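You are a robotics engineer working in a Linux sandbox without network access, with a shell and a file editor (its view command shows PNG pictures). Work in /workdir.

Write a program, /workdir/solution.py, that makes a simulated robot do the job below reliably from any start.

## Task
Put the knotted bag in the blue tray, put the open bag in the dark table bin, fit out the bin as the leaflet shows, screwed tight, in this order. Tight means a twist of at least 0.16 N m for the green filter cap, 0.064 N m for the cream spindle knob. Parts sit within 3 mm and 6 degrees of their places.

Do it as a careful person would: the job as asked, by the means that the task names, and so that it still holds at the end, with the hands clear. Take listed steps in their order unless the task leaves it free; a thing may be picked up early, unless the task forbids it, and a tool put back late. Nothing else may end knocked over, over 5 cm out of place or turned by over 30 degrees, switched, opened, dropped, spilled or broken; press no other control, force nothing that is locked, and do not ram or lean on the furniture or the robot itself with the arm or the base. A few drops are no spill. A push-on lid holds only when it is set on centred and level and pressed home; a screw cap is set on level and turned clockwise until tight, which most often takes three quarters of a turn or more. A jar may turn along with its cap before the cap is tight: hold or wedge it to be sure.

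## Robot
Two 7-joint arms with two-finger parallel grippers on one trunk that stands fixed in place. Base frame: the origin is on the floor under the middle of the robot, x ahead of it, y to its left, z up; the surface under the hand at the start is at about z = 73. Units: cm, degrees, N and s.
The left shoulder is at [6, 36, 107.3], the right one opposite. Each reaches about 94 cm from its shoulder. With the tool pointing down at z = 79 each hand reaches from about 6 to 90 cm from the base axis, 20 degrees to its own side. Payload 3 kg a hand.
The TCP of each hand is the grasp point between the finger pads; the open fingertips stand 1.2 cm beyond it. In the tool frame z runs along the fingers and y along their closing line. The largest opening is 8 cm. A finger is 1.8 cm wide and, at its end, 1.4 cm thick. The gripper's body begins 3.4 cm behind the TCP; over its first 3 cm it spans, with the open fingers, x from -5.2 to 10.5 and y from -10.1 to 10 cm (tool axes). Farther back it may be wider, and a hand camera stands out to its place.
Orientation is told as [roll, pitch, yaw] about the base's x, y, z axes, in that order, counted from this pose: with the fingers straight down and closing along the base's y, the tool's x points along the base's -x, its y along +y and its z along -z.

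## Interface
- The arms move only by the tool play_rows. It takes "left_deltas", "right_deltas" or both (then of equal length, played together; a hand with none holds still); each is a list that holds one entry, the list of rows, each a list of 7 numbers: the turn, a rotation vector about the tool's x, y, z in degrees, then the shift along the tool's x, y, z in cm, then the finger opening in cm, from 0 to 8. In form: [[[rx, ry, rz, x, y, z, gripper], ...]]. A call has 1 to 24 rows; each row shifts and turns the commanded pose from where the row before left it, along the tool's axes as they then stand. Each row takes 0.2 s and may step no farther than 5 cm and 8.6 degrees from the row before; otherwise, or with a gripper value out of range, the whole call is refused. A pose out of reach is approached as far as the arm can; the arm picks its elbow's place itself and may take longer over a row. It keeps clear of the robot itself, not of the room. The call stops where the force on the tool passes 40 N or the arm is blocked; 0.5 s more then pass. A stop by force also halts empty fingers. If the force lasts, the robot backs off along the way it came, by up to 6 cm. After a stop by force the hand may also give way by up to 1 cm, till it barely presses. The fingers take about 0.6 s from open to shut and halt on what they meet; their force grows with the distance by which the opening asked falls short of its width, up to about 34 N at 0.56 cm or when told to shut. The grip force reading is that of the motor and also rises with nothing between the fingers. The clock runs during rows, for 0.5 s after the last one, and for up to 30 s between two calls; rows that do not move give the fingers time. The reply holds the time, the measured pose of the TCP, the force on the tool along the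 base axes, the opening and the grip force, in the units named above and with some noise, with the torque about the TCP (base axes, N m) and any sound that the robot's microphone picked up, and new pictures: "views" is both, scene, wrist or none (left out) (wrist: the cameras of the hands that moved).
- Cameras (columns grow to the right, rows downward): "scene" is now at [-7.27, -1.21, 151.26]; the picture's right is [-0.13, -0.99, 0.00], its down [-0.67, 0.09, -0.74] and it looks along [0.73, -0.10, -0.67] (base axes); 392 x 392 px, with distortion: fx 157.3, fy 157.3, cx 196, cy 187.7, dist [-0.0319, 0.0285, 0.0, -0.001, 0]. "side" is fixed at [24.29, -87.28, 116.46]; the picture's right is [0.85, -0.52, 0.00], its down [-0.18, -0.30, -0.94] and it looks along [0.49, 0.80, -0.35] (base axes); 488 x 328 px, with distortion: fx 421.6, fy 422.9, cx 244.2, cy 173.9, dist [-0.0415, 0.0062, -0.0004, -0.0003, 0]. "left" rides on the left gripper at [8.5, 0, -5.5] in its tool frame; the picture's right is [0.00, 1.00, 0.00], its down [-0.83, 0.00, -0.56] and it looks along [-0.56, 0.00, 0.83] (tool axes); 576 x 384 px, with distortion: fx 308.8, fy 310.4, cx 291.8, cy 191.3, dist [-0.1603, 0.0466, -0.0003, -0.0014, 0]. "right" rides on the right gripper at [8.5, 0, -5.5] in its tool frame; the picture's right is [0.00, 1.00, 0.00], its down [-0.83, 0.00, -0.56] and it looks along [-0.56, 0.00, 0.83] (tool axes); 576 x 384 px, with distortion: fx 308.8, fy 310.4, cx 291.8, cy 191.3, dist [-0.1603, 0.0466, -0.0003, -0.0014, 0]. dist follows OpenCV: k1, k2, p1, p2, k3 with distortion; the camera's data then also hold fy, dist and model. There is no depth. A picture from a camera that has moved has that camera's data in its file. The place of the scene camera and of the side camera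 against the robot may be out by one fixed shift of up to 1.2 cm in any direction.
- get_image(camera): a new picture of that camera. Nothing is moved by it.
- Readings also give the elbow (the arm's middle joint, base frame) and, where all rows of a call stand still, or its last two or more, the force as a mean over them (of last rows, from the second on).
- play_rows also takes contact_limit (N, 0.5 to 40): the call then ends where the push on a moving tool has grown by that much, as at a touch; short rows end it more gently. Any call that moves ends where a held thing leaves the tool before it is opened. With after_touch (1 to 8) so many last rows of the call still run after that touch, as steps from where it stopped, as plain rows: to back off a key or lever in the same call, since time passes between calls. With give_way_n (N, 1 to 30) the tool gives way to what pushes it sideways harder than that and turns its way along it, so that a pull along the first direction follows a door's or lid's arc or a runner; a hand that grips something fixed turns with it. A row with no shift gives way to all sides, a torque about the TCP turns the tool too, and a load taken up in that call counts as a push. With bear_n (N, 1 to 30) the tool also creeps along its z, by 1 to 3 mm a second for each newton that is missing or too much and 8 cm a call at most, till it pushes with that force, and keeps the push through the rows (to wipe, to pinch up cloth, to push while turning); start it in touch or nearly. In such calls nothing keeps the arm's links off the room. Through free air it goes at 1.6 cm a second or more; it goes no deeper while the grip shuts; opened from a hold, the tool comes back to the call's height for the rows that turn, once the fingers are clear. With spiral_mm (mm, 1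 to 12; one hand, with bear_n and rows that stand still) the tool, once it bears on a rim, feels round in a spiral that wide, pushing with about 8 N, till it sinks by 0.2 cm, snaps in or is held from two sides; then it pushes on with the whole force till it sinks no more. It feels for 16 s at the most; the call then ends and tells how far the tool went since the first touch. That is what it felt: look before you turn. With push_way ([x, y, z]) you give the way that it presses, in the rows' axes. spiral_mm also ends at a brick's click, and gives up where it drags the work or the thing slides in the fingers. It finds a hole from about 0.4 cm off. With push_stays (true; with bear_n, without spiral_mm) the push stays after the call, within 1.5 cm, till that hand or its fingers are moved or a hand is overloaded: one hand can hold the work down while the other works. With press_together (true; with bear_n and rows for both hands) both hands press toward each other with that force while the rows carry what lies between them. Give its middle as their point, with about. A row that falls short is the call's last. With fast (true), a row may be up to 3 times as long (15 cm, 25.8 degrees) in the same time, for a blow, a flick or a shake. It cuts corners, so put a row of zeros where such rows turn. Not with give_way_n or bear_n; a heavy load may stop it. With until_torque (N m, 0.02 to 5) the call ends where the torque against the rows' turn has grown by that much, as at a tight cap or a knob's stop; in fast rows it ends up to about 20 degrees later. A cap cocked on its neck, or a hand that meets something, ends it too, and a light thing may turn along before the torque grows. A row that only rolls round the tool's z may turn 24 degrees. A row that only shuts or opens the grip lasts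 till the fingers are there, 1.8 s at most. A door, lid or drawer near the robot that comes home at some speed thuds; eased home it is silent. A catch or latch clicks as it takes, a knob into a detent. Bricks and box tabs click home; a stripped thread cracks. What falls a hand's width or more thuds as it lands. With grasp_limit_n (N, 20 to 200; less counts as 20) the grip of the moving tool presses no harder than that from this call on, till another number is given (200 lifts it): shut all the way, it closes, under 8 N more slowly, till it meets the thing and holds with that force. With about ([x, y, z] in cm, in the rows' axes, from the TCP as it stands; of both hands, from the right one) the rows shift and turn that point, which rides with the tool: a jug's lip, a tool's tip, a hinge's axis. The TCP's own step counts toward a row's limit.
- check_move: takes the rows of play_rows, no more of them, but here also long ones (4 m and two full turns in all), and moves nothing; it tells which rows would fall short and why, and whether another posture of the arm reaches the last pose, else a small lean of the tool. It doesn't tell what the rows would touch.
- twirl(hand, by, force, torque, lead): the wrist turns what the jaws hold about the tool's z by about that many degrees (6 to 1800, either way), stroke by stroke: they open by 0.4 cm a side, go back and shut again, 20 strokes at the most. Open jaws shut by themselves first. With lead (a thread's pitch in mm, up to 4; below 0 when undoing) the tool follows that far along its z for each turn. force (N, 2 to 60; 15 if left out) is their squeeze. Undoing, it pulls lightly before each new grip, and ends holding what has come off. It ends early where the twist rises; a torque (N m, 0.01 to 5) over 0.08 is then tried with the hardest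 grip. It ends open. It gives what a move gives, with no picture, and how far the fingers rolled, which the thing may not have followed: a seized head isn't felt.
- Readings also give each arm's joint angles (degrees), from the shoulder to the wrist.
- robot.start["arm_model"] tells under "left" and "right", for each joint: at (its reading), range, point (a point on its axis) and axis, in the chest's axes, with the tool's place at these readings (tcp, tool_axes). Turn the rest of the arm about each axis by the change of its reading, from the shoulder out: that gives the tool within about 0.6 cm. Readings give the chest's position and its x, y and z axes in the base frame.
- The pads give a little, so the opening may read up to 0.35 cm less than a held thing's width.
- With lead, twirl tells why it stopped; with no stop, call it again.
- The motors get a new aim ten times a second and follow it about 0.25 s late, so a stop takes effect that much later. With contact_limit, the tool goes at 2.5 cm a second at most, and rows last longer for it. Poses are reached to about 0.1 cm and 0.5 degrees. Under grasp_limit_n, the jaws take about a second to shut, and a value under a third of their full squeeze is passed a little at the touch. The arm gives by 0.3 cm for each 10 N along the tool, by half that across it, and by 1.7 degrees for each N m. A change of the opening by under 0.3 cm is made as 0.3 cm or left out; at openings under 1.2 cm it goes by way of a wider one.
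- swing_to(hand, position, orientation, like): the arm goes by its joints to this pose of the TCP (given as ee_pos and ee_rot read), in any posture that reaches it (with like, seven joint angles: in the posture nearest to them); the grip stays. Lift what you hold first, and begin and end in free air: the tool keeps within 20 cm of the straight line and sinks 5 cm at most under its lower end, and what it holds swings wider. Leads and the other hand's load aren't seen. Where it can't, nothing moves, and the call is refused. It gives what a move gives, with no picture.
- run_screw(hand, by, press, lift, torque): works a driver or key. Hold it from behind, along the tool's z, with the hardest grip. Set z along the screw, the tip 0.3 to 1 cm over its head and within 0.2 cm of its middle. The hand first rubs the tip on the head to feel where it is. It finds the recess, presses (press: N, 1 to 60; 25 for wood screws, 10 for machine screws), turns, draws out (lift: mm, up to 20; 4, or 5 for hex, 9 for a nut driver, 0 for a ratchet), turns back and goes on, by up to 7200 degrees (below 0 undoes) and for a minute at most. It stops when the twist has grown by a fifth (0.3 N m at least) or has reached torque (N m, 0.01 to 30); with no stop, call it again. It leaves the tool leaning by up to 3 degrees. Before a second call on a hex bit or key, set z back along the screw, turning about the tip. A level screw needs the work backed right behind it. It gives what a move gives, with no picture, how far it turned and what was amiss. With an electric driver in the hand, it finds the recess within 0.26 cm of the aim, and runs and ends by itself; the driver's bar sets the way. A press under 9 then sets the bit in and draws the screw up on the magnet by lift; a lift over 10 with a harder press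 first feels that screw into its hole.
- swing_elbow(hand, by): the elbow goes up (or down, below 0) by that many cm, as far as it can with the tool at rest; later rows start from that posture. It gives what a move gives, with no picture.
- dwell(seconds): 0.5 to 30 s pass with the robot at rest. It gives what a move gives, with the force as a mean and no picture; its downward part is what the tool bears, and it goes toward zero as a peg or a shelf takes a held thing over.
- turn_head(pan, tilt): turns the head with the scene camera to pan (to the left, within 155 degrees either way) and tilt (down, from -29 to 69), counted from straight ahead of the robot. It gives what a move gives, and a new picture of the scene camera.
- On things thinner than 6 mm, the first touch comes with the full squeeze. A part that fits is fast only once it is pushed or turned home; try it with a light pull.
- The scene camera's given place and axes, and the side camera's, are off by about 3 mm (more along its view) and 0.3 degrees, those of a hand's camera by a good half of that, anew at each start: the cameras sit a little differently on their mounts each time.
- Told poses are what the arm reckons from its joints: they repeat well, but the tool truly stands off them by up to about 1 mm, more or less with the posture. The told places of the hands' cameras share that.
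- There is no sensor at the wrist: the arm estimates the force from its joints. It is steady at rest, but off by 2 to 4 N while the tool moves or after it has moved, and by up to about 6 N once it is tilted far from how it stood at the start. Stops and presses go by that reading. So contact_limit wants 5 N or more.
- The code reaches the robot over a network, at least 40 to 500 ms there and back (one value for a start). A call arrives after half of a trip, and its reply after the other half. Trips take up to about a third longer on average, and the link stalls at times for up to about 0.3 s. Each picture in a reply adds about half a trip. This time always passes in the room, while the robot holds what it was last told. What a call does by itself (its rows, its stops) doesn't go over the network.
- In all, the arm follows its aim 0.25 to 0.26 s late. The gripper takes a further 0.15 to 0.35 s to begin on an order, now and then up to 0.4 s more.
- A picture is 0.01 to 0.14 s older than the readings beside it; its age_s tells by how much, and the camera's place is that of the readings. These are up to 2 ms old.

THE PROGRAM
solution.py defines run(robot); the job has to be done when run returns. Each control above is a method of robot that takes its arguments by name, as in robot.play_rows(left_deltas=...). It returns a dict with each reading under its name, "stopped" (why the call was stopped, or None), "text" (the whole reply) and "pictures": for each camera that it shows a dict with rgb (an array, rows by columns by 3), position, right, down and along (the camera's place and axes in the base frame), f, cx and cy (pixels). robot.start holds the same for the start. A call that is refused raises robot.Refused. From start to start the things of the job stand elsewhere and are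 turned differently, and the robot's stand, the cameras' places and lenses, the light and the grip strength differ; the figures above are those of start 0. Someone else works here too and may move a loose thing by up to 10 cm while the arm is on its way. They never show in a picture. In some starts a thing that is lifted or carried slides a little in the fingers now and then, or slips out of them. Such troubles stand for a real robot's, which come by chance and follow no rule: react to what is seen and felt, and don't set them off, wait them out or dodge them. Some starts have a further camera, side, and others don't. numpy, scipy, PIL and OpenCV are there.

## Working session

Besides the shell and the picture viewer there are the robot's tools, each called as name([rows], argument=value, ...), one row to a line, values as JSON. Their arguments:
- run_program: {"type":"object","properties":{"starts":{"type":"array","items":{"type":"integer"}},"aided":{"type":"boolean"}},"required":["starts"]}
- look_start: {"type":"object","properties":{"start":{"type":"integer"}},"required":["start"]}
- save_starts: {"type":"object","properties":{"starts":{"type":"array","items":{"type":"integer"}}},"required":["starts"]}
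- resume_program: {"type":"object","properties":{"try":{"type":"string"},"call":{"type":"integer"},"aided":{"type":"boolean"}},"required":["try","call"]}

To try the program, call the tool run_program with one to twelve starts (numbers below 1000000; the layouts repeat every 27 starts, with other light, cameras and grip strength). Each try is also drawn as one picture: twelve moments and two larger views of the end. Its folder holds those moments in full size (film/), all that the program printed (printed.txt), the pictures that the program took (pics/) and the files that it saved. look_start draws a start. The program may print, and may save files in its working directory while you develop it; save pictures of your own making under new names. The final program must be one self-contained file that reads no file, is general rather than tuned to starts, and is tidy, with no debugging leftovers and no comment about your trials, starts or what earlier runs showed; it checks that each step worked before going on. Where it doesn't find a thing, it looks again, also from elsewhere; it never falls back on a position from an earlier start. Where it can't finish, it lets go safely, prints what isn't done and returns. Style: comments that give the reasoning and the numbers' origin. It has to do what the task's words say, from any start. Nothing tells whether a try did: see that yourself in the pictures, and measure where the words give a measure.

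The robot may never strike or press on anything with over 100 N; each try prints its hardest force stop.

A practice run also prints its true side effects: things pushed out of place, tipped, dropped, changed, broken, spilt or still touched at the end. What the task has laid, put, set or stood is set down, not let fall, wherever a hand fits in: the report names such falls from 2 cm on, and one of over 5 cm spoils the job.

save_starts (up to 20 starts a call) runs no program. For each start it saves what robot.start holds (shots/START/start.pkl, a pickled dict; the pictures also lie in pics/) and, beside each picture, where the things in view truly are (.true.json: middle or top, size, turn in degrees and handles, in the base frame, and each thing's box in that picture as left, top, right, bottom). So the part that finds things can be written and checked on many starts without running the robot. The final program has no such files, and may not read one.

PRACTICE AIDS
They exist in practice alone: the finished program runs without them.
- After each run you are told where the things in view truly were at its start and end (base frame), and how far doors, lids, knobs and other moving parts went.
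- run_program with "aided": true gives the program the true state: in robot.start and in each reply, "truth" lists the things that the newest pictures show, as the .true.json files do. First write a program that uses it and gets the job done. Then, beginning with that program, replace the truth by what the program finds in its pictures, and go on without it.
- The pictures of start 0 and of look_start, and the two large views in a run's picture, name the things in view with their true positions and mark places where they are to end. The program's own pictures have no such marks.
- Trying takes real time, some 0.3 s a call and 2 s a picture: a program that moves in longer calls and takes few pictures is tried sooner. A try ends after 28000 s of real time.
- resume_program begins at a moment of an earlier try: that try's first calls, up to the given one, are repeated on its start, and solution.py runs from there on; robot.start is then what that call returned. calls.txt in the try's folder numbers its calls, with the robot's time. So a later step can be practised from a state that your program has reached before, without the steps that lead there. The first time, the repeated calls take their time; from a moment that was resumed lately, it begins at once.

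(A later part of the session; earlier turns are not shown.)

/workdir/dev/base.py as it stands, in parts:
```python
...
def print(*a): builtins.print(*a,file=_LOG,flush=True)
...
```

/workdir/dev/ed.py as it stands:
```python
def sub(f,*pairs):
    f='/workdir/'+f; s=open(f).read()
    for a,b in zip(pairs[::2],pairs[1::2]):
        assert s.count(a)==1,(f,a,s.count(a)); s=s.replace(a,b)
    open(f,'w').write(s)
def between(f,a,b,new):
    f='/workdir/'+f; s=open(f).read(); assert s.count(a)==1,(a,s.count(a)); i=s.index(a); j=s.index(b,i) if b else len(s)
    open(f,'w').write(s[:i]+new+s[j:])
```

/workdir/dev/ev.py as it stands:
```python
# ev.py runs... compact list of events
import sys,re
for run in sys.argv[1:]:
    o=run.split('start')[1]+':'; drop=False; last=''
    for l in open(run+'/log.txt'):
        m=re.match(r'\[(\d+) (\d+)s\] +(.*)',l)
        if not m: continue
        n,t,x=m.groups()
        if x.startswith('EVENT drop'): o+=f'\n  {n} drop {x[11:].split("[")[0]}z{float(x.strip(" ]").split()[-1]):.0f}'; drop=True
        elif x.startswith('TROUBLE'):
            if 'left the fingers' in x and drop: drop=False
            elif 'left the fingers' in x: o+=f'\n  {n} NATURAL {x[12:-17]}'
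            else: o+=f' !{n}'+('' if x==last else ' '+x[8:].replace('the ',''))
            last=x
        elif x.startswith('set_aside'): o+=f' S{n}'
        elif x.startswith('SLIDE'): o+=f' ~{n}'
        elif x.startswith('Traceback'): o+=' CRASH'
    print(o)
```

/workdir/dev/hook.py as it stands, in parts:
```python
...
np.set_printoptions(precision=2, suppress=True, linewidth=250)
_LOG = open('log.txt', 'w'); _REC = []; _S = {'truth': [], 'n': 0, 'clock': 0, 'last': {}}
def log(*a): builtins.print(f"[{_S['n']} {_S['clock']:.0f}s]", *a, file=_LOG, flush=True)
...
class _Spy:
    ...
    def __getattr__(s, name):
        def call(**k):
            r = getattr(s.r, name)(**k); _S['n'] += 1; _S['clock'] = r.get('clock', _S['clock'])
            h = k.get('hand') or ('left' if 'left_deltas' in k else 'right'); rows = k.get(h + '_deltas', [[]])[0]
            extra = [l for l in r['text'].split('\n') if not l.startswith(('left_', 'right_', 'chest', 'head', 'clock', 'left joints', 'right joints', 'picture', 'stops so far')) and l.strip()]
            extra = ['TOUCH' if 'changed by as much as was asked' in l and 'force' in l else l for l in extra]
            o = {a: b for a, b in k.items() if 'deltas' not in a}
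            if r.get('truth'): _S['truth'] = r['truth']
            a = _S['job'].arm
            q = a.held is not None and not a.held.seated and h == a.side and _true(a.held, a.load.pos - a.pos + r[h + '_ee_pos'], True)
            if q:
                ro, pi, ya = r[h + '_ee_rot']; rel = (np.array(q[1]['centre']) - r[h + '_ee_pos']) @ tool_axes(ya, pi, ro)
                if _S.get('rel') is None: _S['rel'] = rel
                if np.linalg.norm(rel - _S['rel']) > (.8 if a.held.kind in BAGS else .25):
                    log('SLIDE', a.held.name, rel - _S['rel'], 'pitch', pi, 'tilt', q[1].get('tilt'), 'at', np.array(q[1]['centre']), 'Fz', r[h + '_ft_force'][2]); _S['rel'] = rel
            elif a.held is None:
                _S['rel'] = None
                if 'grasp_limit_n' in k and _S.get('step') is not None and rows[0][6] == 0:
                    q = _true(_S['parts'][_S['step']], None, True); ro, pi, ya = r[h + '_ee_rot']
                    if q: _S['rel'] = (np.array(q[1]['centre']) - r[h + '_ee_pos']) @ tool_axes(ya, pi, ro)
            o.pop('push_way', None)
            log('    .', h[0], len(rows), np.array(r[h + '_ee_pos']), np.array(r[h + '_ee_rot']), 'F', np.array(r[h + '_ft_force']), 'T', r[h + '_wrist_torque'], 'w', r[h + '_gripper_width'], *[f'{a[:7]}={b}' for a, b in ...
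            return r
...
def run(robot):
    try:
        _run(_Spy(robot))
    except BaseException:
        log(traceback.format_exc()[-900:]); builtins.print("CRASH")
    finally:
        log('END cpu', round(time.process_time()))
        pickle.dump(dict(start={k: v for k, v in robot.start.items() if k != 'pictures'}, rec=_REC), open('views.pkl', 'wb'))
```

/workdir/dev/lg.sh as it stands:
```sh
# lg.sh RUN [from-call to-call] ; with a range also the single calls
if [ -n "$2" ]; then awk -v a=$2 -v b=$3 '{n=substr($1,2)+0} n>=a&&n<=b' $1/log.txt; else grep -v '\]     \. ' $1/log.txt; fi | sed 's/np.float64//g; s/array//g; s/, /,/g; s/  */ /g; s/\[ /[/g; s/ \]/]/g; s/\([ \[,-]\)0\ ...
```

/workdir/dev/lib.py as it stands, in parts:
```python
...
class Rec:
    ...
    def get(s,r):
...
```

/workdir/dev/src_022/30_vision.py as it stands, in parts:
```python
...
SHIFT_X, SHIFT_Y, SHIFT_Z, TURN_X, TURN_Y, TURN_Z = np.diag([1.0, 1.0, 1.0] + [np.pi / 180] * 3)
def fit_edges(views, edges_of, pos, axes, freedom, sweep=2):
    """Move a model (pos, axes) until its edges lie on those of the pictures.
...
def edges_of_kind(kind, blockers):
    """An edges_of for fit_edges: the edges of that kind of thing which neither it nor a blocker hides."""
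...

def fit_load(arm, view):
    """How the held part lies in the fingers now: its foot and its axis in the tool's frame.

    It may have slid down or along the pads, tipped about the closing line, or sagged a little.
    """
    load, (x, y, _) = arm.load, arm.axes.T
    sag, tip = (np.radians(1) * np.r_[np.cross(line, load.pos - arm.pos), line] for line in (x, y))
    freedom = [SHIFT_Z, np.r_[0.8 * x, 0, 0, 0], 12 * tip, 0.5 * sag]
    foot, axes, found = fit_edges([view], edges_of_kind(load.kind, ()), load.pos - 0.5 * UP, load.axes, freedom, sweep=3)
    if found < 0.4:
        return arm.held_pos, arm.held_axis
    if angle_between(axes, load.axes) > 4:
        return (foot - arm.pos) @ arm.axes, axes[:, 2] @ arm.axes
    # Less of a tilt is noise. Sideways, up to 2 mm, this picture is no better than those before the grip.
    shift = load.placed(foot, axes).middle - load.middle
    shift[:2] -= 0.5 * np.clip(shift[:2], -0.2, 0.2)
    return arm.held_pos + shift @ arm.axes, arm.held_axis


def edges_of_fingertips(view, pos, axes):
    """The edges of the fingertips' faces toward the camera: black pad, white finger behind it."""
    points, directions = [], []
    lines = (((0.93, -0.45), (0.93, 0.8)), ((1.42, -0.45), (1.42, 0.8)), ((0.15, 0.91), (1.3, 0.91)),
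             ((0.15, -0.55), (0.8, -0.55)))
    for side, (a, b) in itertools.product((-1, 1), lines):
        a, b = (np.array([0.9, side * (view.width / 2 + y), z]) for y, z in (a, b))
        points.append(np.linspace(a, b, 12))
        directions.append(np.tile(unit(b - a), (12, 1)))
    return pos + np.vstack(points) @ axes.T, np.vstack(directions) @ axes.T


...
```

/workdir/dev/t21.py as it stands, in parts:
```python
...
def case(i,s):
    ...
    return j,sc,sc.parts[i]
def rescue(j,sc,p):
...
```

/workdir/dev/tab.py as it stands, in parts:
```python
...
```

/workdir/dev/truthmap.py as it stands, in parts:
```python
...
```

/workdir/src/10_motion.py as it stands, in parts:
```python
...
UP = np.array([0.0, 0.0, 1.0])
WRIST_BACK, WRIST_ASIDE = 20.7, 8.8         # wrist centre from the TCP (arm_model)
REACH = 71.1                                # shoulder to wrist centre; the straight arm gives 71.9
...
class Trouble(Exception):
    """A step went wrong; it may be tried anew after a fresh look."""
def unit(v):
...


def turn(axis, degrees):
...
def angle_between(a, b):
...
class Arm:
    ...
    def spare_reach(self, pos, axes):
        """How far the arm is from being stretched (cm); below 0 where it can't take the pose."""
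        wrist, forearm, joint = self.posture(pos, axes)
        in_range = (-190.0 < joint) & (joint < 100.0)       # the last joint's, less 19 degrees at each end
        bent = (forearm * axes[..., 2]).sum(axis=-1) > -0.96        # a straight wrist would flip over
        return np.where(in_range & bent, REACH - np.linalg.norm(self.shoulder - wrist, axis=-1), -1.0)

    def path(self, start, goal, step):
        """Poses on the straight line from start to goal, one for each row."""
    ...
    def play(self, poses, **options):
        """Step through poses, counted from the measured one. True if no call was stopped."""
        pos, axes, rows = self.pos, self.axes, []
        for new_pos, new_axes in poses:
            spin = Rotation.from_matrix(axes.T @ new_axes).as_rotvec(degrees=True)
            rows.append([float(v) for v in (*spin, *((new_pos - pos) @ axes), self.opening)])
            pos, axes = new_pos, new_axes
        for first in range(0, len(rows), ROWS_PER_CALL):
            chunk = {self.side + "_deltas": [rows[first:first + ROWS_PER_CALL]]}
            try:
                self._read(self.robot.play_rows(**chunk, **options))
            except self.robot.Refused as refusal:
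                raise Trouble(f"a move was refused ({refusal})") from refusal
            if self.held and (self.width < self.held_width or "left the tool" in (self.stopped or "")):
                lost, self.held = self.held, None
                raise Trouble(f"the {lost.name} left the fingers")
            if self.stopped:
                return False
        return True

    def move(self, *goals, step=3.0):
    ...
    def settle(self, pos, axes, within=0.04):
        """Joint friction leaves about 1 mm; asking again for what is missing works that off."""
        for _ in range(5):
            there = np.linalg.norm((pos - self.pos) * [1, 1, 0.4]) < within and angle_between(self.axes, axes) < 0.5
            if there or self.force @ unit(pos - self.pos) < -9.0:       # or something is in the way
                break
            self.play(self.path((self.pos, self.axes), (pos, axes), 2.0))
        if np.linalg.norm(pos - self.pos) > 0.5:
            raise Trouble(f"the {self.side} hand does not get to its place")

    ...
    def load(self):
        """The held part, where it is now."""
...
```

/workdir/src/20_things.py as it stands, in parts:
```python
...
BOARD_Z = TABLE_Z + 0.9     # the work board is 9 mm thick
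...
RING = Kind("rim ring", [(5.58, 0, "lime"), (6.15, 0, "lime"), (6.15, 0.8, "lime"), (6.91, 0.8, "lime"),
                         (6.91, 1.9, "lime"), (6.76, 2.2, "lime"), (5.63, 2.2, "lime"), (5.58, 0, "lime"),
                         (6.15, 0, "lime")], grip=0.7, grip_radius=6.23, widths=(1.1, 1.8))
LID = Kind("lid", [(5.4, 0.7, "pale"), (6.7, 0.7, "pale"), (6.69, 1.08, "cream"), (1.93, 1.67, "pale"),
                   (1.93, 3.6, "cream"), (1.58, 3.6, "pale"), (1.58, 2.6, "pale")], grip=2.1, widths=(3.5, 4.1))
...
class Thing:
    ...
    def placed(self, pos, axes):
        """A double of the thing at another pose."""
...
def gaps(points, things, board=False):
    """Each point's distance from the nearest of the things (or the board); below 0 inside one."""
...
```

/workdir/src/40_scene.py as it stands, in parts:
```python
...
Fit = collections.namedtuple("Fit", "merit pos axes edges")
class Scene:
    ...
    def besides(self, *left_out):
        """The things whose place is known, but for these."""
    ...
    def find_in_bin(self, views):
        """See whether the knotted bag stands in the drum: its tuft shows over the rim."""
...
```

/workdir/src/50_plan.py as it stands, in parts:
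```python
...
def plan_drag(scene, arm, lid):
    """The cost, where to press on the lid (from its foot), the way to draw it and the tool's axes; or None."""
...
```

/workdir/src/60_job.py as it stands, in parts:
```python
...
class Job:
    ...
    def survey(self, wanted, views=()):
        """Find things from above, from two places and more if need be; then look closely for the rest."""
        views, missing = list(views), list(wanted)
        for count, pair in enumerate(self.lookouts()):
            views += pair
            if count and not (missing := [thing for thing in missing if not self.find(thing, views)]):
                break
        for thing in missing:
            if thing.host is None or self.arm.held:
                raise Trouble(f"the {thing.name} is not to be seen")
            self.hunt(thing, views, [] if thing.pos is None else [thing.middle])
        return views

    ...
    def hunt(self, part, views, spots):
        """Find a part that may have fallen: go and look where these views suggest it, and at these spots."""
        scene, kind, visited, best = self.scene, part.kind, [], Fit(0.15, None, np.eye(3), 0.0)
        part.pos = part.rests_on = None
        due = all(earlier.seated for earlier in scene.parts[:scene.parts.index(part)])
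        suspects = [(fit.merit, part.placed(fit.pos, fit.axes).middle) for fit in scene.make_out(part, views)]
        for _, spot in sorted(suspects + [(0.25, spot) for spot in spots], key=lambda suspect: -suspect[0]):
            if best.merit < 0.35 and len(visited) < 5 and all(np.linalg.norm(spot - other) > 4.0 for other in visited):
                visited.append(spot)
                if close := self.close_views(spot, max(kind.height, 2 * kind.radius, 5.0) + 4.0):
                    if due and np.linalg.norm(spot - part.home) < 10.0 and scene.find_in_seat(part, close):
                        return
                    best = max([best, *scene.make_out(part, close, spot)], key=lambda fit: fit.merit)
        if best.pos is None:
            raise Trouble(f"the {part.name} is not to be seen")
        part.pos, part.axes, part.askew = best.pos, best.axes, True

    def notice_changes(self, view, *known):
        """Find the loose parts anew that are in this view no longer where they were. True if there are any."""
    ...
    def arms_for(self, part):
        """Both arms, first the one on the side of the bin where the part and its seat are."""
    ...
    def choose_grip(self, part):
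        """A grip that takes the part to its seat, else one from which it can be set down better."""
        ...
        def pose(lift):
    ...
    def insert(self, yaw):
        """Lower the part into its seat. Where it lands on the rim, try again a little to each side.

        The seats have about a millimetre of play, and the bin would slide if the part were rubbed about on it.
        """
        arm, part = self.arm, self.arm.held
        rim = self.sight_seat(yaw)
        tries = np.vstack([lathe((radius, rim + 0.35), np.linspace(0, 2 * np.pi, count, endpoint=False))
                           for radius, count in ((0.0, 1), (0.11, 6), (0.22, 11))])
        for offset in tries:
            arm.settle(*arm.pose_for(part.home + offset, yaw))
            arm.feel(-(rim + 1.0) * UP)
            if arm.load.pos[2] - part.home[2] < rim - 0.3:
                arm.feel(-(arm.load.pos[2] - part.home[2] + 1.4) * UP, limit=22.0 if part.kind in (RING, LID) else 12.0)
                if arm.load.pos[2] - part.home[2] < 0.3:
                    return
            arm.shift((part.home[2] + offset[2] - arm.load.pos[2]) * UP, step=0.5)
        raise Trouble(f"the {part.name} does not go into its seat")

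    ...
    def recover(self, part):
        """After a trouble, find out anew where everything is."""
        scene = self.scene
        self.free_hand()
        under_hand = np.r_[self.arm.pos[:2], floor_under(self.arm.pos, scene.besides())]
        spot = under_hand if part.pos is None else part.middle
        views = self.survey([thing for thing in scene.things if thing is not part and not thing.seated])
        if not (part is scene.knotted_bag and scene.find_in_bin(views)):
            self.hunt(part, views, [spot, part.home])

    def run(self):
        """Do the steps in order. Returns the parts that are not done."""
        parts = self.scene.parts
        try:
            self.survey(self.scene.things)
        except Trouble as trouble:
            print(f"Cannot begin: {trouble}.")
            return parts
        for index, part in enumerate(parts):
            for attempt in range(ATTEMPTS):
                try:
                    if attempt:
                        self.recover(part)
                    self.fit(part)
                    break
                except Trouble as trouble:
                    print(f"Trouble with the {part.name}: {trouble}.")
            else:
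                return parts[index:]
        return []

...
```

```bash
cd /workdir/dev && cat > /tmp/e.py <<'EOF'
exec(open('/workdir/dev/ed.py').read())
between('src/30_vision.py','def fit_load(arm, view):','def edges_of_fingertips','''def fit_load(arm, view):
    """How the held part lies in the fingers now: its foot and its axis in the tool's frame.

    Mostly it has slid straight down, if at all. It may also have slid along the pads or tipped about
    the closing line; but one picture of a half hidden part is easily misread, so that needs clear proof.
    """
    load, (x, y, _) = arm.load, arm.axes.T
    edges_of, start, along = edges_of_kind(load.kind, ()), load.pos - 0.6 * UP, np.r_[x, 0, 0, 0]
    sag, tip = (np.radians(1) * np.r_[np.cross(line, load.pos - arm.pos), line] for line in (x, y))
    foot, axes, found = fit_edges([view], edges_of, start, load.axes, [SHIFT_Z, 0.15 * along, tip, 0.5 * sag], sweep=1)
    if found < 0.5:
        rival = fit_edges([view], edges_of, start, load.axes, [SHIFT_Z, 0.8 * along, 12 * tip, 0.5 * sag], sweep=3)
        if rival[2] > max(found + 0.22, 0.5):
            foot, axes, found = rival
    if found < 0.4:
        return arm.held_pos, arm.held_axis
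    if angle_between(axes, load.axes) > 4:
        return (foot - arm.pos) @ arm.axes, axes[:, 2] @ arm.axes
    # Less of a tilt is noise. Sideways, up to 2 mm, this picture is no better than those before the grip.
    shift = load.placed(foot, axes).middle - load.middle
    shift[:2] -= 0.5 * np.clip(shift[:2], -0.2, 0.2)
    return arm.held_pos + shift @ arm.axes, arm.held_axis


''')
EOF
python /tmp/e.py
cat > t24.py <<'EOF'
# new fit_load on recorded held views, chained as in the job, against the truth
from lib import *
from multiprocessing import Pool
NAMES={'rim ring':'green rim ring','lid':'cream bin lid','filter':'charcoal filter','bag roll':'small bag roll','brush':'round wooden brush','scent bottle':'small scent bottle','filter cap':'green filter cap','spindle knob':'cream spindle knob'}
def one(run):
    R=Rec(run); out=[]; prior=None
    for r in R.rec:
        if not r['held'] or r['held'][0] not in NAMES: prior=None; continue
        first=prior is None
        prior=prior or r['held']; r=dict(r,held=prior); _,a,sc,p,v=R.get(r); v.in_hand=[]
        m0=a.load.middle; a.held_pos,a.held_axis=fit_load(a,v); m=a.load.middle
        tilt=np.degrees(np.arccos(np.clip(a.held_axis@prior[2],-1,1)))
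        prior=(prior[0],a.held_pos,a.held_axis)
        T=[t for t in r['truth'] if t['name']==NAMES[p.name] and 'centre' in t and np.linalg.norm(t['centre']-m)<3]
        out.append((run,r['n'],p.name,m-m0,tilt,(m-T[0]['centre']) if T else None,(m0-T[0]['centre']) if T else None,T and T[0].get('tilt'),first))
    return out
if __name__=='__main__':
    O=sum(Pool(2).map(one,[d.split('/')[-1] for d in sorted(glob.glob('../runs/'+sys.argv[1]+'_*'))]),[])
    for name in sorted({o[2] for o in O}):
        Q=[o for o in O if o[2]==name]; E=np.array([o[5] for o in Q if o[5] is not None]).reshape(-1,3);E0=np.array([o[6] for o in Q if o[5] is not None and o[8]]).reshape(-1,3)
        print(name,len(Q),len(E),*(('xy',np.percentile(np.hypot(*E[:,:2].T),[50,90,100]),'z',np.percentile(E[:,2],[0,50,100]),'before',np.percentile(np.hypot(*E0[:,:2].T),[50,90,100])) if len(E0) else ()))
        for o in Q:
            if o[4]>1 or np.abs(o[3]).max()>.3 or o[5] is not None and np.abs(o[5]-[0,0,np.median(E[:,2])]).max()>.3: print('   ',o[0],o[1],o[3],round(o[4]),'err',o[5],'tilt',o[7])
EOF
python t24.py '02[0-3]'
```

```text
bag roll 76 76 xy [0.06 0.13 0.18] z [-1.88  0.04  0.52] before [0.06 0.12 0.44]
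    023_start104 283 [0.   0.48 0.03] 5 err [-0.07  0.05 -0.05] tilt 4
    023_start107 244 [0. 0. 0.] 0 err [-0.02 -0.08 -1.86] tilt 1
    023_start107 246 [0. 0. 0.] 0 err [-0.01 -0.01 -1.88] tilt 1
    023_start111 272 [0.02 0.02 0.05] 0 err [-0.16  0.08  0.52] tilt 90
    023_start111 287 [ 0.   -0.05  0.09] 0 err [0.12 0.11 0.51] tilt 0
    023_start111 289 [ 0.   -0.03  0.  ] 0 err [0.07 0.1  0.51] tilt 0
    023_start111 333 [-0.01 -0.03  0.05] 0 err [-0.05  0.07  0.49] tilt 1
    023_start111 335 [-0.   -0.01 -0.01] 0 err [0.01 0.14 0.41] tilt 1
brush 40 40 xy [0.06 0.12 0.18] z [-0.05  0.03  0.27] before [0.07 0.12 0.25]
filter 38 38 xy [0.07 0.12 0.18] z [-0.09  0.01  0.13] before [0.07 0.14 0.21]
filter cap 30 30 xy [0.06 0.14 0.21] z [-0.05  0.04  0.21] before [0.06 0.14 0.24]
lid 43 43 xy [0.05 0.1  0.15] z [-0.11  0.01  0.15] before [0.06 0.11 0.3 ]
rim ring 44 44 xy [0.08 0.15 0.21] z [-0.18 -0.01  0.22] before [0.12 0.22 0.31]
    020_start26 54 [-0.04 -0.23 -0.18] 4 err [-0.04 -0.01 -0.05] tilt 4
scent bottle 39 39 xy [0.07 0.14 0.22] z [-0.16 -0.01  0.19] before [0.07 0.12 0.27]
spindle knob 69 69 xy [0.07 0.16 0.21] z [-0.34  0.    0.44] before [0.07 0.16 0.18]
    020_start10 236 [ 0.01 -0.01 -0.21] 0 err [ 0.04  0.07 -0.31] tilt 2
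    020_start10 238 [ 0.01 -0.01 -0.01] 0 err [-0.02  0.06 -0.34] tilt 2
    023_start111 351 [ 0.01 -0.03  0.12] 0 err [0.11 0.12 0.42] tilt 0
    023_start111 353 [ 0.02 -0.04  0.02] 0 err [0.12 0.12 0.42] tilt 0
    023_start111 420 [ 0.   -0.01 -0.01] 0 err [0.09 0.09 0.4 ] tilt 0
    023_start111 422 [ 0. -0.  0.] 0 err [0.1  0.12 0.44] tilt 0
    023_start111 503 [-0.    0.01  0.05] 6 err [0.04 0.14 0.42] tilt 7
    023_start111 528 [-0.01  0.02 -0.04] 0 err [ 0.11 -0.05  0.34] tilt 2
    023_start111 530 [-0.    0.    0.01] 0 err [0.11 0.06 0.4 ] tilt 2
```

```bash
cd /workdir && W=210 sh dev/lg.sh runs/023_start107 228 256 | cut -c1-230
```

```text
[228 467s] . r 1 [79.95 -3.4 91.16] [-.1 -9.8 55.2] F [-.2 -.4 -1.2] T [.06,-.09,.0] w 8.0 views=wrist
[229 470s] . r 14 [74.32 1.68 99.2] [-.1 -9.8 -20.4] F [2. -1.4 -1.6] T [.09,.15,-.01] w 8.0
[230 471s] . r 1 [74.35 1.63 99.19] [-.1 -9.8 -20.2] F [1.8 -1.7 -1.5] T [.11,.17,-.03] w 8.0 views=wrist
[230 471s] fit bag roll 2 merit -.41 edges .26 [82.24 -2.6 75.29] d [.67 -.65 -.14] ERR [.84 1.6 -2.31] tilt 11
[230 471s] make_out bag roll 2 [81.61 -1.04 75.41] ((-.14),([88.08,-1.61,74.57]),([-.44, .89, .1])) ((-.15),([82.7 ,-1.45,74.83]),([.85, .53,-.])) 5.0s ERR [6.68 2.59 -2.63] yaw -67.0 tilt 11
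[231 478s] . r 5 [78.53 -.46 99.43] [. -9.9 10.2] F [.9 1.1 -.1] T [-.16,.1,-.11] w 8.0
[232 479s] . r 1 [78.53 -.44 99.47] [. -10. 10.] F [1.1 1.6 .3] T [-.23,.1,-.15] w 8.0 views=wrist
[233 480s] . r 1 [78.53 -.44 99.47] [. -10. 10.] F [1.2 1.6 .2] T [-.23,.12,-.15] w 8.0
[234 480s] . r 1 [78.52 -.44 99.47] [. -10. 10.] F [1.2 1.5 .2] T [-.22,.11,-.15] w 8.0 views=wrist
[234 480s] fit bag roll 2 merit -.59 edges .22 [82.04 -2.51 75.4] d [.47 -.57 -.03] ERR [.64 1.69 -2.2] tilt 11
[234 480s] make_out bag roll 2 [86.15 .92 75.72] ((0.37),([82.58,-5.39,74.62]),([.05,.24,.97])) ((0.18),([82.73,-4.73,74.42]),([.02,.06,1.])) 3.4s ERR [1.18 -1.19 -2.58] yaw -67.0 tilt 11
[234 480s] STEP bag roll
[234 480s] grip bag roll ('right',1.28,6.300000000000001,([76.,-26., -1.]),-40,85.0) .2s
[235 488s] . r 16 [82.97 -2.99 88.12] [-1.1 -26.4 75.6] F [-.5 -.7 1.4] T [-.16,-.1,.0] w 8.0
[236 489s] . r 1 [82.94 -2.99 88.07] [-1. -26.4 75.5] F [-.6 -.9 1.1] T [-.14,-.09,.03] w 8.0 views=wrist
[236 489s] fit bag roll 1 merit -.73 edges .56 [81.45 -4.92 75.23] d [-1.13 .47 .6] axis [-.01 .1 .99] ERR [.01 -.4 -2.39] tilt 11
[236 489s] search bag roll False (0.1,) .0s
[236 489s] grip bag roll ('right',.64,6.300000000000001,([81.,-34., -2.]),-40,85.0) .3s
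[237 492s] . r 8 [81.36 -3.97 88.83] [-2.2 -34. 81.3] F [.3 .2 -.9] T [-.02,-.01,.12] w 8.0
[238 493s] . r 1 [81.34 -3.93 88.84] [-2.2 -34. 81.3] F [.4 .1 -1.4] T [.02,-.04,.1] w 8.0 views=wrist
[238 493s] fit bag roll 1 merit -.83 edges .57 [81.49 -4.86 75.17] d [.04 .06 -.05] axis [-.02 .09 1.] ERR [.01 -.37 -2.44] tilt 11
[238 493s] search bag roll False (0.1,) .0s
[239 496s] . r 11 [81.31 -4.11 83.63] [-2.4 -35.1 81.4] F [.5 -.8 -.9] T [.06,-.07,.18] w 6.3 contact=8.0
[240 497s] . r 1 [81.29 -4.09 83.68] [-2.5 -35.1 81.5] F [.9 -.7 -.9] T [.05,-.07,.18] w 6.3 views=wrist
[240 497s] fit bag roll 1 merit -1.16 edges .59 [81.47 -4.94 75.77] d [-.02 -.07 .59] axis [-.02 .15 .99] ERR [. -.27 -1.87] tilt 11
[240 497s] fit bag roll 1 merit -1.05 edges .00 [82. 61.5 73.9] d [. . .] ERR [.6 65.7 -3.7] tilt 11
[240 497s] fit bag roll 1 merit -1.05 edges .00 [82.5 51. 73.9] d [. . .] ERR [1.1 55.2 -3.7] tilt 11
[240 497s] fit bag roll 1 merit -1.05 edges .00 [82. 55. 73.9] d [. . .] ERR [.6 59.2 -3.7] tilt 11
[240 497s] search bag roll False (0.1,) .3s
[240 497s] fit bag roll 2 merit -1.02 edges .53 [81.45 -5.04 75.78] d [-.02 -.1 .02] axis [-.02 .17 .99] ERR [. -.31 -1.86] tilt 11
[241 501s] . r 5 [81.35 -4.03 81.37] [-2.9 -30.6 81.8] F [1.4 -.3 -.1] T [.03,.13,.24] w 6.3 contact=8.0
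[242 502s] . r 1 [81.36 -4.03 81.41] [-3.1 -30.3 81.9] F [1.6 -.4 -.6] T [-.01,.14,.2] w 3.38 grasp_l=200
[242 502s] sight_seat
[243 506s] . r 14 [81.7 -1.08 93.97] [-.4 -39.9 85.4] F [.7 2. .1] T [-.32,.02,.27] w 3.38
[244 507s] . r 1 [81.67 -1.04 93.96] [-.4 -39.8 85.5] F [.9 2. -.6] T [-.27,.02,.26] w 3.38 views=wrist
[244 507s] held bag roll d [. . .] tilt .0 TRUE d [-1.25 -.01 -1.37] 1
[244 507s] fit bin 1 merit .38 edges .73 [78.34 8.46 73.82] d [.01 .18 -.] ERR [.04 -.04 -.08] tilt 0
[245 509s] . r 8 [81.52 -1.72 90.19] [.2 -39.8 84.6] F [. -1.1 .8] T [-.04,-.08,.22] w 3.38 contact=8.0
[246 510s] . r 1 [81.5 -1.68 90.14] [.2 -39.8 84.6] F [-.4 -1.2 .7] T [.01,-.11,.22] w 3.38 views=wrist
[246 510s] held bag roll d [. . .] tilt .0 TRUE d [-1.22 -.01 -1.43] 1
[246 510s] fit bin 2 merit .48 edges .74 [78.34 8.46 73.72] d [-. -. -.1] ERR [.04 -.04 -.18] tilt 0
[247 511s] . r 1 [81.51 -1.82 89.21] [.3 -40.3 85.] F [.2 -.9 .5] T [-.02,-.02,.15] w 3.38
[248 512s] . r 1 [81.54 -1.66 89.2] [-.5 -39.6 85.2] F [-.5 -.4 .3] T [-.02,-.13,.03] w 3.38
[249 512s] . r 1 [81.57 -1.75 89.16] [.5 -40.1 84.6] F [-.7 -.4 -.5] T [.03,-.09,.01] w 3.38
[250 518s] . r 24 [81.52 -1.77 83.23] [.5 -40. 84.6] F [.3 . -.2] T [-.05,-.04,.19] w 3.38 contact=6.0
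[251 521s] . r 12 [81.54 -1.79 80.23] [.5 -40. 84.6] F [.1 .9 .7] T [-.19,.0,.3] w 3.38 contact=6.0
[252 522s] . r 3 [81.53 -1.76 79.58] [.5 -40. 84.6] F [.4 .3 .7] T [-.1,-.01,.35] w 3.38 contact=12.0
[252 522s] inserted bag roll off [-.04 . -1.45] feels 2
[252 522s] leave 
[253 523s] . r 1 [81.53 -1.76 79.59] [.5 -40. 84.6] F [.6 .3 1.] T [-.1,.0,.36] w 4.38 grasp_l=200
[254 524s] . r 4 [81.51 -1.82 83.59] [.5 -40. 84.5] F [-1.1 1.8 -.4] T [-.18,-.17,-.05] w 4.38
[255 525s] . r 2 [81.54 -1.83 87.6] [.5 -40. 84.5] F [. -1.4 .] T [-.03,.0,.09] w 7.98
[256 526s] . r 1 [81.54 -1.81 87.62] [.5 -40. 84.5] F [. -1. .1] T [-.03,-.04,.1] w 7.98 views=wrist
[256 526s] fit bag roll 1 merit .70 edges .91 [81.6 -1.73 75.51] d [.07 .05 .19] ERR [. -.03 .01] tilt 0
[256 526s] STEP bag roll
[256 526s] grip bag roll ('right',.47,6.300000000000001,([-45.,-30., -.]),-30,75.0) .4s
```

```bash
cd /workdir && grep -n "TRUE d" runs/023_start111/log.txt | cut -c1-150 | head -40; python dev/ev.py runs/023_start111 | cut -c1-200 | head -40
```

```text
124:[51 121s]   held rim ring d [0.   0.   0.05] tilt 0.0 TRUE d [-0.02 -0.1   0.05] 0
128:[53 125s]   held rim ring d [0.   0.   0.01] tilt 0.0 TRUE d [ 0.01 -0.07 -0.03] 0
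155:[69 154s]   held lid d [-0.01  0.   -0.01] tilt 0.0 TRUE d [-0.05  0.03 -0.01] 0
159:[71 158s]   held lid d [-0.    0.    0.01] tilt 0.0 TRUE d [-0.1  -0.04  0.01] 0
238:[115 254s]   held filter d [-0.03  0.    0.01] tilt 0.0 TRUE d [ 0.14 -0.01  0.06] 0
242:[117 258s]   held filter d [-0.01  0.   -0.  ] tilt 0.0 TRUE d [ 0.11 -0.07  0.1 ] 1
279:[139 296s]   held filter cap d [ 0.05 -0.   -0.13] tilt 0.0 TRUE d [0.12 0.12 0.09] 1
283:[141 299s]   held filter cap d [ 0.05 -0.   -0.02] tilt 0.0 TRUE d [0.1  0.15 0.29] 1
490:[272 616s]   held bag roll d [ 0.05 -0.   -0.01] tilt 0.0 TRUE d [-0.51  0.16  4.22] 90
514:[287 654s]   held bag roll d [-0.   -0.   -0.18] tilt 0.0 TRUE d [0.37 0.12 0.25] 0
518:[289 657s]   held bag roll d [ 0.04 -0.   -0.03] tilt 0.0 TRUE d [0.39 0.07 0.42] 0
593:[333 756s]   held bag roll d [ 0.01 -0.   -0.07] tilt 0.0 TRUE d [ 0.3  -0.06  0.33] 1
597:[335 759s]   held bag roll d [ 0.02 -0.    0.  ] tilt 0.0 TRUE d [ 0.39 -0.02  0.38] 1
624:[351 794s]   held spindle knob d [ 0.01 -0.   -0.17] tilt 0.0 TRUE d [0.24 0.16 0.27] 0
628:[353 798s]   held spindle knob d [ 0.03 -0.   -0.02] tilt 0.0 TRUE d [0.25 0.16 0.42] 0
709:[420 889s]   held spindle knob d [ 0.42  0.06 -0.48] tilt 0.0 TRUE d [0.21 0.11 0.3 ] 0
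713:[422 893s]   held spindle knob d [-0.03 -0.    0.23] tilt 0.0 TRUE d [-0.16  0.08  0.79] 0
799:[503 974s]   held spindle knob d [-0.25  0.    0.12] tilt 5.8 TRUE d [-0.05  0.03  0.68] 7
840:[528 1057s]   held spindle knob d [-0.03  0.    0.06] tilt 0.0 TRUE d [0.08 0.09 0.43] 2
844:[530 1061s]   held spindle knob d [-0.02  0.   -0.01] tilt 0.0 TRUE d [0.22 0.13 0.37] 2
971:[626 1222s]   held brush d [ 0.09 -0.01 -0.11] tilt 0.0 TRUE d [ 0.27 -0.03  0.12] 1
975:[628 1226s]   held brush d [ 0.02 -0.    0.02] tilt 0.0 TRUE d [ 0.09 -0.02  0.28] 1
1047:[669 1315s]   held scent bottle d [ 0.02  0.   -0.1 ] tilt 0.0 TRUE d [ 0.21 -0.01  0.13] 1
1051:[671 1318s]   held scent bottle d [0.01 0.   0.01] tilt 0.0 TRUE d [0.13 0.05 0.19] 1
111:
  90 drop filter z90 ~114 ~138
  193 drop bag roll z98 !216 right hand met something on its way down !243 right hand does not get to its place S271 ~273 ~274
  308 drop bag roll z98 !502 spindle knob does not go into its seat S502
  601 drop brush z93 ~646
  646 NATURAL scent bottle
```

```bash
cd /workdir && cat dev/t21.py dev/ev.py
```

```text
# Monte Carlo of the rescue planner: t21.py "(parts)" trials [seed]
from t6 import *
rng=np.random.default_rng(int(sys.argv[3]) if len(sys.argv)>3 else 0)
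def fall(sc,p):
    k=p.kind; a,b=p.pos.copy(),p.home; others=sc.besides(p); p.rests_on=None
    for _ in range(999):
        u=rng.random(); tilt=90 if u<(.85 if k.height>5 else .4) and k not in(RING,LID) else 180 if k in(CAP,KNOB) and u<.7 else 0
        ax=turn(UP,rng.uniform(0,360))@turn((0,1,0),tilt); m=a+(b-a)*rng.choice([0,rng.random()])+rng.normal(0,4,3)
        def put(m):
            on=abs(m[0]-sc.bin.pos[0])<7 and abs(m[1]-sc.bin.pos[1]+5.5)<12.8
            pos=np.r_[m[:2],BOARD_Z+1.6*on+(k.radius if tilt==90 else k.height/2)]-ax[:,2]*k.height/2
            P=np.vstack([k.hull*[s,s,1] for s in(1,.5,0)]+[(k.hull+[0,0,k.height/2]*np.array([0,0,1]))*[1,1,.5]])
            return pos,gaps(pos+P@ax.T,others).min()
        pos,g=put(m)
        if g<0.02 or not 56<m[0]<88: continue
        if tilt==90 and rng.random()<.6:
            for _ in range(int(rng.uniform(10,80))):
                q,g=put(m+.1*ax[:,1])
                if g<0.02 or not 56<m[0]<88 or q[2]>pos[2]+.1: break
                m=m+.1*ax[:,1]; pos=q
        p.pos,p.axes=pos,ax; return tilt
def case(i,s):
    st=pickle.load(open(f'/workdir/shots/{s}/start.pkl','rb'))
    j=Job(FakeRobot(st)); j.scene=sc=scene_of(true_things(truth(s)))
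    if sc.bin.pos is None: sc.bin.pos=np.r_[sc.knotted_bag.pos[:2],BOARD_Z]
    for p in sc.parts[:i]: p.pos,p.axes,p.rests_on=p.home,np.eye(3),p.host
    return j,sc,sc.parts[i]
def rescue(j,sc,p):
    o=''; k=p.kind
    for _ in range(5):
        g=j.choose_grip(p)
        if g is None: return o+' NONE',0
        if g.yaw is not None: return o+' ok',1
        foot,axis=-g.pos@g.axes,g.axes[2]; c,pos,ax=plan_set_down(sc,g.arm,p,foot,axis,g.widths[1]+.8)
        o+=f' | {g.arm.side[0]} {g.cost:.1f} h{g.pos[2]:.1f}{"E" if abs(axis[1])>.7 else ""} {g.arm.angles(p.axes@g.axes)[:2].round()}>{pos.round()}{g.arm.angles(ax)[:2].round()}'
        a=ax@axis; m=pos+ax@foot+a*k.height/2; a=unit(a*[1,1,0]) if abs(a[2])<.7 else UP if a[2]>0 or k in REVERSIBLE else -UP
        p.pos=np.r_[m[:2],BOARD_Z+(k.height/2 if a[2] else k.radius)]-k.height/2*a; p.axes=swing(UP,a)
    return o+' LOOP',0
if __name__=='__main__':
  for i in eval(sys.argv[1]):
    n=0; T=0; N=int(sys.argv[2]); steps=0
    for trial in range(N):
        while 1:
            s=int(rng.integers(27)); j,sc,p=case(i,s)
            if all(t.pos is not None for t in sc.things): break
        t=fall(sc,p); d=f'{s} {p.name} {t} {(p.middle-sc.bin.pos).round(1)} x{p.middle[0]:.0f} b{np.degrees(np.arctan2(p.axes[1,2],p.axes[0,2])):.0f}'; t0=time.time()
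        o,ok=rescue(j,sc,p); n+=ok; T+=time.time()-t0; steps+=o.count('|')
        if not ok or trial<2: print(d,o.replace('  ',' ').replace('.]',']').replace('. ',' '))
    print('==',p.name,n,'of',N,f'{T/N:.1f}s',steps)
# ev.py runs... compact list of events
import sys,re
for run in sys.argv[1:]:
    o=run.split('start')[1]+':'; drop=False; last=''
    for l in open(run+'/log.txt'):
        m=re.match(r'\[(\d+) (\d+)s\] +(.*)',l)
        if not m: continue
        n,t,x=m.groups()
        if x.startswith('EVENT drop'): o+=f'\n  {n} drop {x[11:].split("[")[0]}z{float(x.strip(" ]").split()[-1]):.0f}'; drop=True
        elif x.startswith('TROUBLE'):
            if 'left the fingers' in x and drop: drop=False
            elif 'left the fingers' in x: o+=f'\n  {n} NATURAL {x[12:-17]}'
            else: o+=f' !{n}'+('' if x==last else ' '+x[8:].replace('the ',''))
            last=x
        elif x.startswith('set_aside'): o+=f' S{n}'
        elif x.startswith('SLIDE'): o+=f' ~{n}'
        elif x.startswith('Traceback'): o+=' CRASH'
    print(o)
```

```bash
cd /workdir/dev && cat > /tmp/e.py <<'EOF'
exec(open('/workdir/dev/ed.py').read())
sub('src/10_motion.py',
'''            if there or self.force @ unit(pos - self.pos) < -9.0:       # or something is in the way
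                break
            self.play(self.path((self.pos, self.axes), (pos, axes), 2.0))
''','''            resisted = self.force @ unit(pos - self.pos) < -9.0
            if there or resisted or not self.play(self.path((self.pos, self.axes), (pos, axes), 2.0)):
                break
''')
sub('src/60_job.py',
'limit=22.0 if part.kind in (RING, LID) else 12.0)','limit=12.0)',
'''            if thing.host is None or self.arm.held:
''','''            if thing.host is None:
''',
'''        """Find a part that may have fallen: go and look where these views suggest it, and at these spots."""
        scene, kind, visited, best = self.scene, part.kind, [], Fit(0.15, None, np.eye(3), 0.0)
        part.pos = part.rests_on = None
''','''        """Go and look for a part that may have fallen, at these spots and where these views suggest it.

        False if it isn't found; its last known place is then still kept clear.
        """
        scene, kind, visited, best = self.scene, part.kind, [], Fit(0.15, part.pos, part.axes, 0.0)
        part.pos = part.rests_on = None
''',
'''                        return
                    best = max(''','''                        return True
                    best = max(''',
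'''        if best.pos is None:
            raise Trouble(f"the {part.name} is not to be seen")
        part.pos, part.axes, part.askew = best.pos, best.axes, True
''','''        part.pos, part.axes, part.askew = best.pos, best.axes, True
        return best.edges > 0
''',
'''        if not (part is scene.knotted_bag and scene.find_in_bin(views)):
            self.hunt(part, views, [spot, part.home])
''','''        if not (part is scene.knotted_bag and scene.find_in_bin(views) or self.hunt(part, views, [spot, part.home])):
            raise Trouble(f"the {part.name} is not to be seen")
''',
'''                    if attempt:
''','''                    if attempt or part.pos is None:
''')
EOF
python /tmp/e.py
cat > t25.py <<'EOF'
# Monte Carlo: a loose thing is moved by up to 10 cm; is there still a grip for every later part?
from t21 import *
from multiprocessing import Pool
def one(seed):
    rng=np.random.default_rng(seed)
    while 1:
        s=int(rng.integers(27)); i=int(rng.integers(1,12)); j,sc,p=case(i,s)
        if all(t.pos is not None for t in sc.things): break
    for _ in range(999):
        d=rng.uniform(3,10)*turn(UP,rng.uniform(0,360))[:,0]; q=np.r_[(p.pos+d)[:2],BOARD_Z]
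        if gaps(q,sc.besides(p))-p.kind.radius>float(sys.argv[2]) and abs(q[0]-sc.bin.pos[0]-1)<18.5-p.kind.radius/2 and abs(q[1]-sc.bin.pos[1]+5)<40-p.kind.radius/2: break
    else: return None
    p.pos,p.axes=q,np.eye(3); d=f'{s} {p.name} {(p.pos-sc.bin.pos)[:2].round(1)} x{p.pos[0]:.0f} gap {gaps(q,sc.besides(p))-p.kind.radius:.1f}'
    if p.kind is LID:
        for _ in range(4):
            g=j.choose_grip(p)
            if (g is None or g.cost>.8) and (dr:=plan_drag(sc,j.arms_for(p)[0],p)): p.pos=p.pos+dr[2]; d+=' D'
            else: break
    o,ok=rescue(j,sc,p); return p.name,ok,d,o
if __name__=='__main__':
    O=[o for o in Pool(2).map(one,range(int(sys.argv[1]))) if o]
    for n in sorted({o[0] for o in O}):
        Q=[o for o in O if o[0]==n]; print('==',n,len(Q),'ok',sum(o[1] for o in Q),'with regrip',sum('|' in o[3] for o in Q))
        for o in Q:
            if not o[1]: print('   ',o[2],o[3][:80])
EOF
time python t25.py 500 0.5
```

```text
== bag roll 95 ok 95 with regrip 1
== brush 49 ok 48 with regrip 0
    11 brush [ 17.8 -41.8] x96 gap 12.9  NONE
== filter 38 ok 38 with regrip 0
== filter cap 40 ok 40 with regrip 0
== lid 40 ok 37 with regrip 0
    10 lid [14.9  6.7] x88 gap 1.0 D  NONE
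    0 lid [14.9  6.8] x88 gap 1.0  NONE
    9 lid [14.4  8.3] x93 gap 0.6  NONE
== open bag 41 ok 41 with regrip 0
== rim ring 32 ok 30 with regrip 0
    9 rim ring [14.8 30. ] x93 gap 3.8  NONE
    11 rim ring [15.6 28.2] x94 gap 2.2  NONE
== scent bottle 61 ok 61 with regrip 0
== spindle knob 104 ok 100 with regrip 0
    25 spindle knob [ 10.1 -10.7] x83 gap 1.6  NONE
    16 spindle knob [ 17.5 -13.2] x91 gap 8.9  NONE
    16 spindle knob [ 15.9 -11.2] x89 gap 7.4  NONE
    20 spindle knob [ 17.3 -13.5] x90 gap 8.7  NONE
real	4m28.692s
user	6m57.402s
sys	1m38.748s
```

```bash
cd /workdir/dev && cat > /tmp/e.py <<'EOF'
exec(open('/workdir/dev/ed.py').read())
sub('dev/hook.py',"            o.pop('push_way', None)\n","            o.pop('push_way', None); _J.append((_S['n'], h, r[h + '_ee_pos'], r[h + '_ee_rot'], r[h + '_joint angles'], r[h + '_elbow']))\n",
"_REC = [];","_REC = []; _J = [];", "rec=_REC)","rec=_REC, joints=_J)")
sub('src/10_motion.py',
'''        """How far the arm is from being stretched (cm); below 0 where it can't take the pose."""''',
'''        """How far the arm, or its wrist, is from being stretched (cm); below 0 where it can't take the pose."""''',
'''        bent = (forearm * axes[..., 2]).sum(axis=-1) > -0.96        # a straight wrist would flip over
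        return np.where(in_range & bent, REACH - np.linalg.norm(self.shoulder - wrist, axis=-1), -1.0)
''','''        bend = WRIST_BACK * ((forearm * axes[..., 2]).sum(axis=-1) + 0.96)      # a straight wrist would flip over
        return np.where(in_range, np.minimum(REACH - np.linalg.norm(self.shoulder - wrist, axis=-1), bend), -1.0)
''')
EOF
cat t6.py; (time python t6.py > /tmp/t6_old.txt) 2>&1 | grep real; python /tmp/e.py; python t6.py > /tmp/t6_new.txt; diff /tmp/t6_old.txt /tmp/t6_new.txt | wc -l; head -5 /tmp/t6_new.txt | cut -c1-300
```

```text
# planner on all true layouts
from lib import *
import time,sys
from multiprocessing import Pool
def scene_of(T):
    sc=Scene(); T=list(T)
    for t in sc.things:
        c=[u for u in T if u.kind is t.kind]
        if c: T.remove(c[0]); t.pos,t.axes=c[0].pos,c[0].axes
    sc.knotted_bag.rests_on=sc.bin
    return sc
def one(s):
    st=pickle.load(open(f'/workdir/shots/{s}/start.pkl','rb')); j=Job(FakeRobot(st)); j.scene=sc=scene_of(true_things(truth(s))); out=f'{s}: '; t0=time.time()
    if sc.bin.pos is None: sc.bin.pos=np.r_[sc.knotted_bag.pos[:2],BOARD_Z]
    for p in sc.parts:
        if p.pos is not None:
            g=j.choose_grip(p)
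            for _ in range(5):
              if p.kind is LID and (g is None or g.cost>.6):
                d=plan_drag(sc,j.arms[0],p)
                if d: p.pos=p.pos+d[1]; out+=f'DRAG{d[1][:2]}{j.arms[0].angles(d[2]).round()}'; g=j.choose_grip(p)
            out+=f'{p.name[-3:]} {g.arm.side[0]}{g.cost:.1f},{g.pitch},{g.pick_yaw:.0f},{g.put_yaw:.0f}' if g else p.name+' NONE!!!'
            out+=f'>{longest_stroke(g.arm,seat_risks(sc,g.arm,p,g.pitch))[1]:.0f} ' if g and p.kind in THREADS else ' '
        p.pos,p.axes,p.rests_on=p.home,np.eye(3),p.host
    return out+f'{time.time()-t0:.0f}s'
if __name__=='__main__': print('\n'.join(Pool(2).map(one,eval(sys.argv[1]))))
real	0m0.754s
0Traceback (most recent call last):
  File "/workdir/dev/t6.py", line 26, in <module>
    if __name__=='__main__': print('\n'.join(Pool(2).map(one,eval(sys.argv[1]))))
                                                                  ~~~~~~~~^^^
IndexError: list index out of range
```

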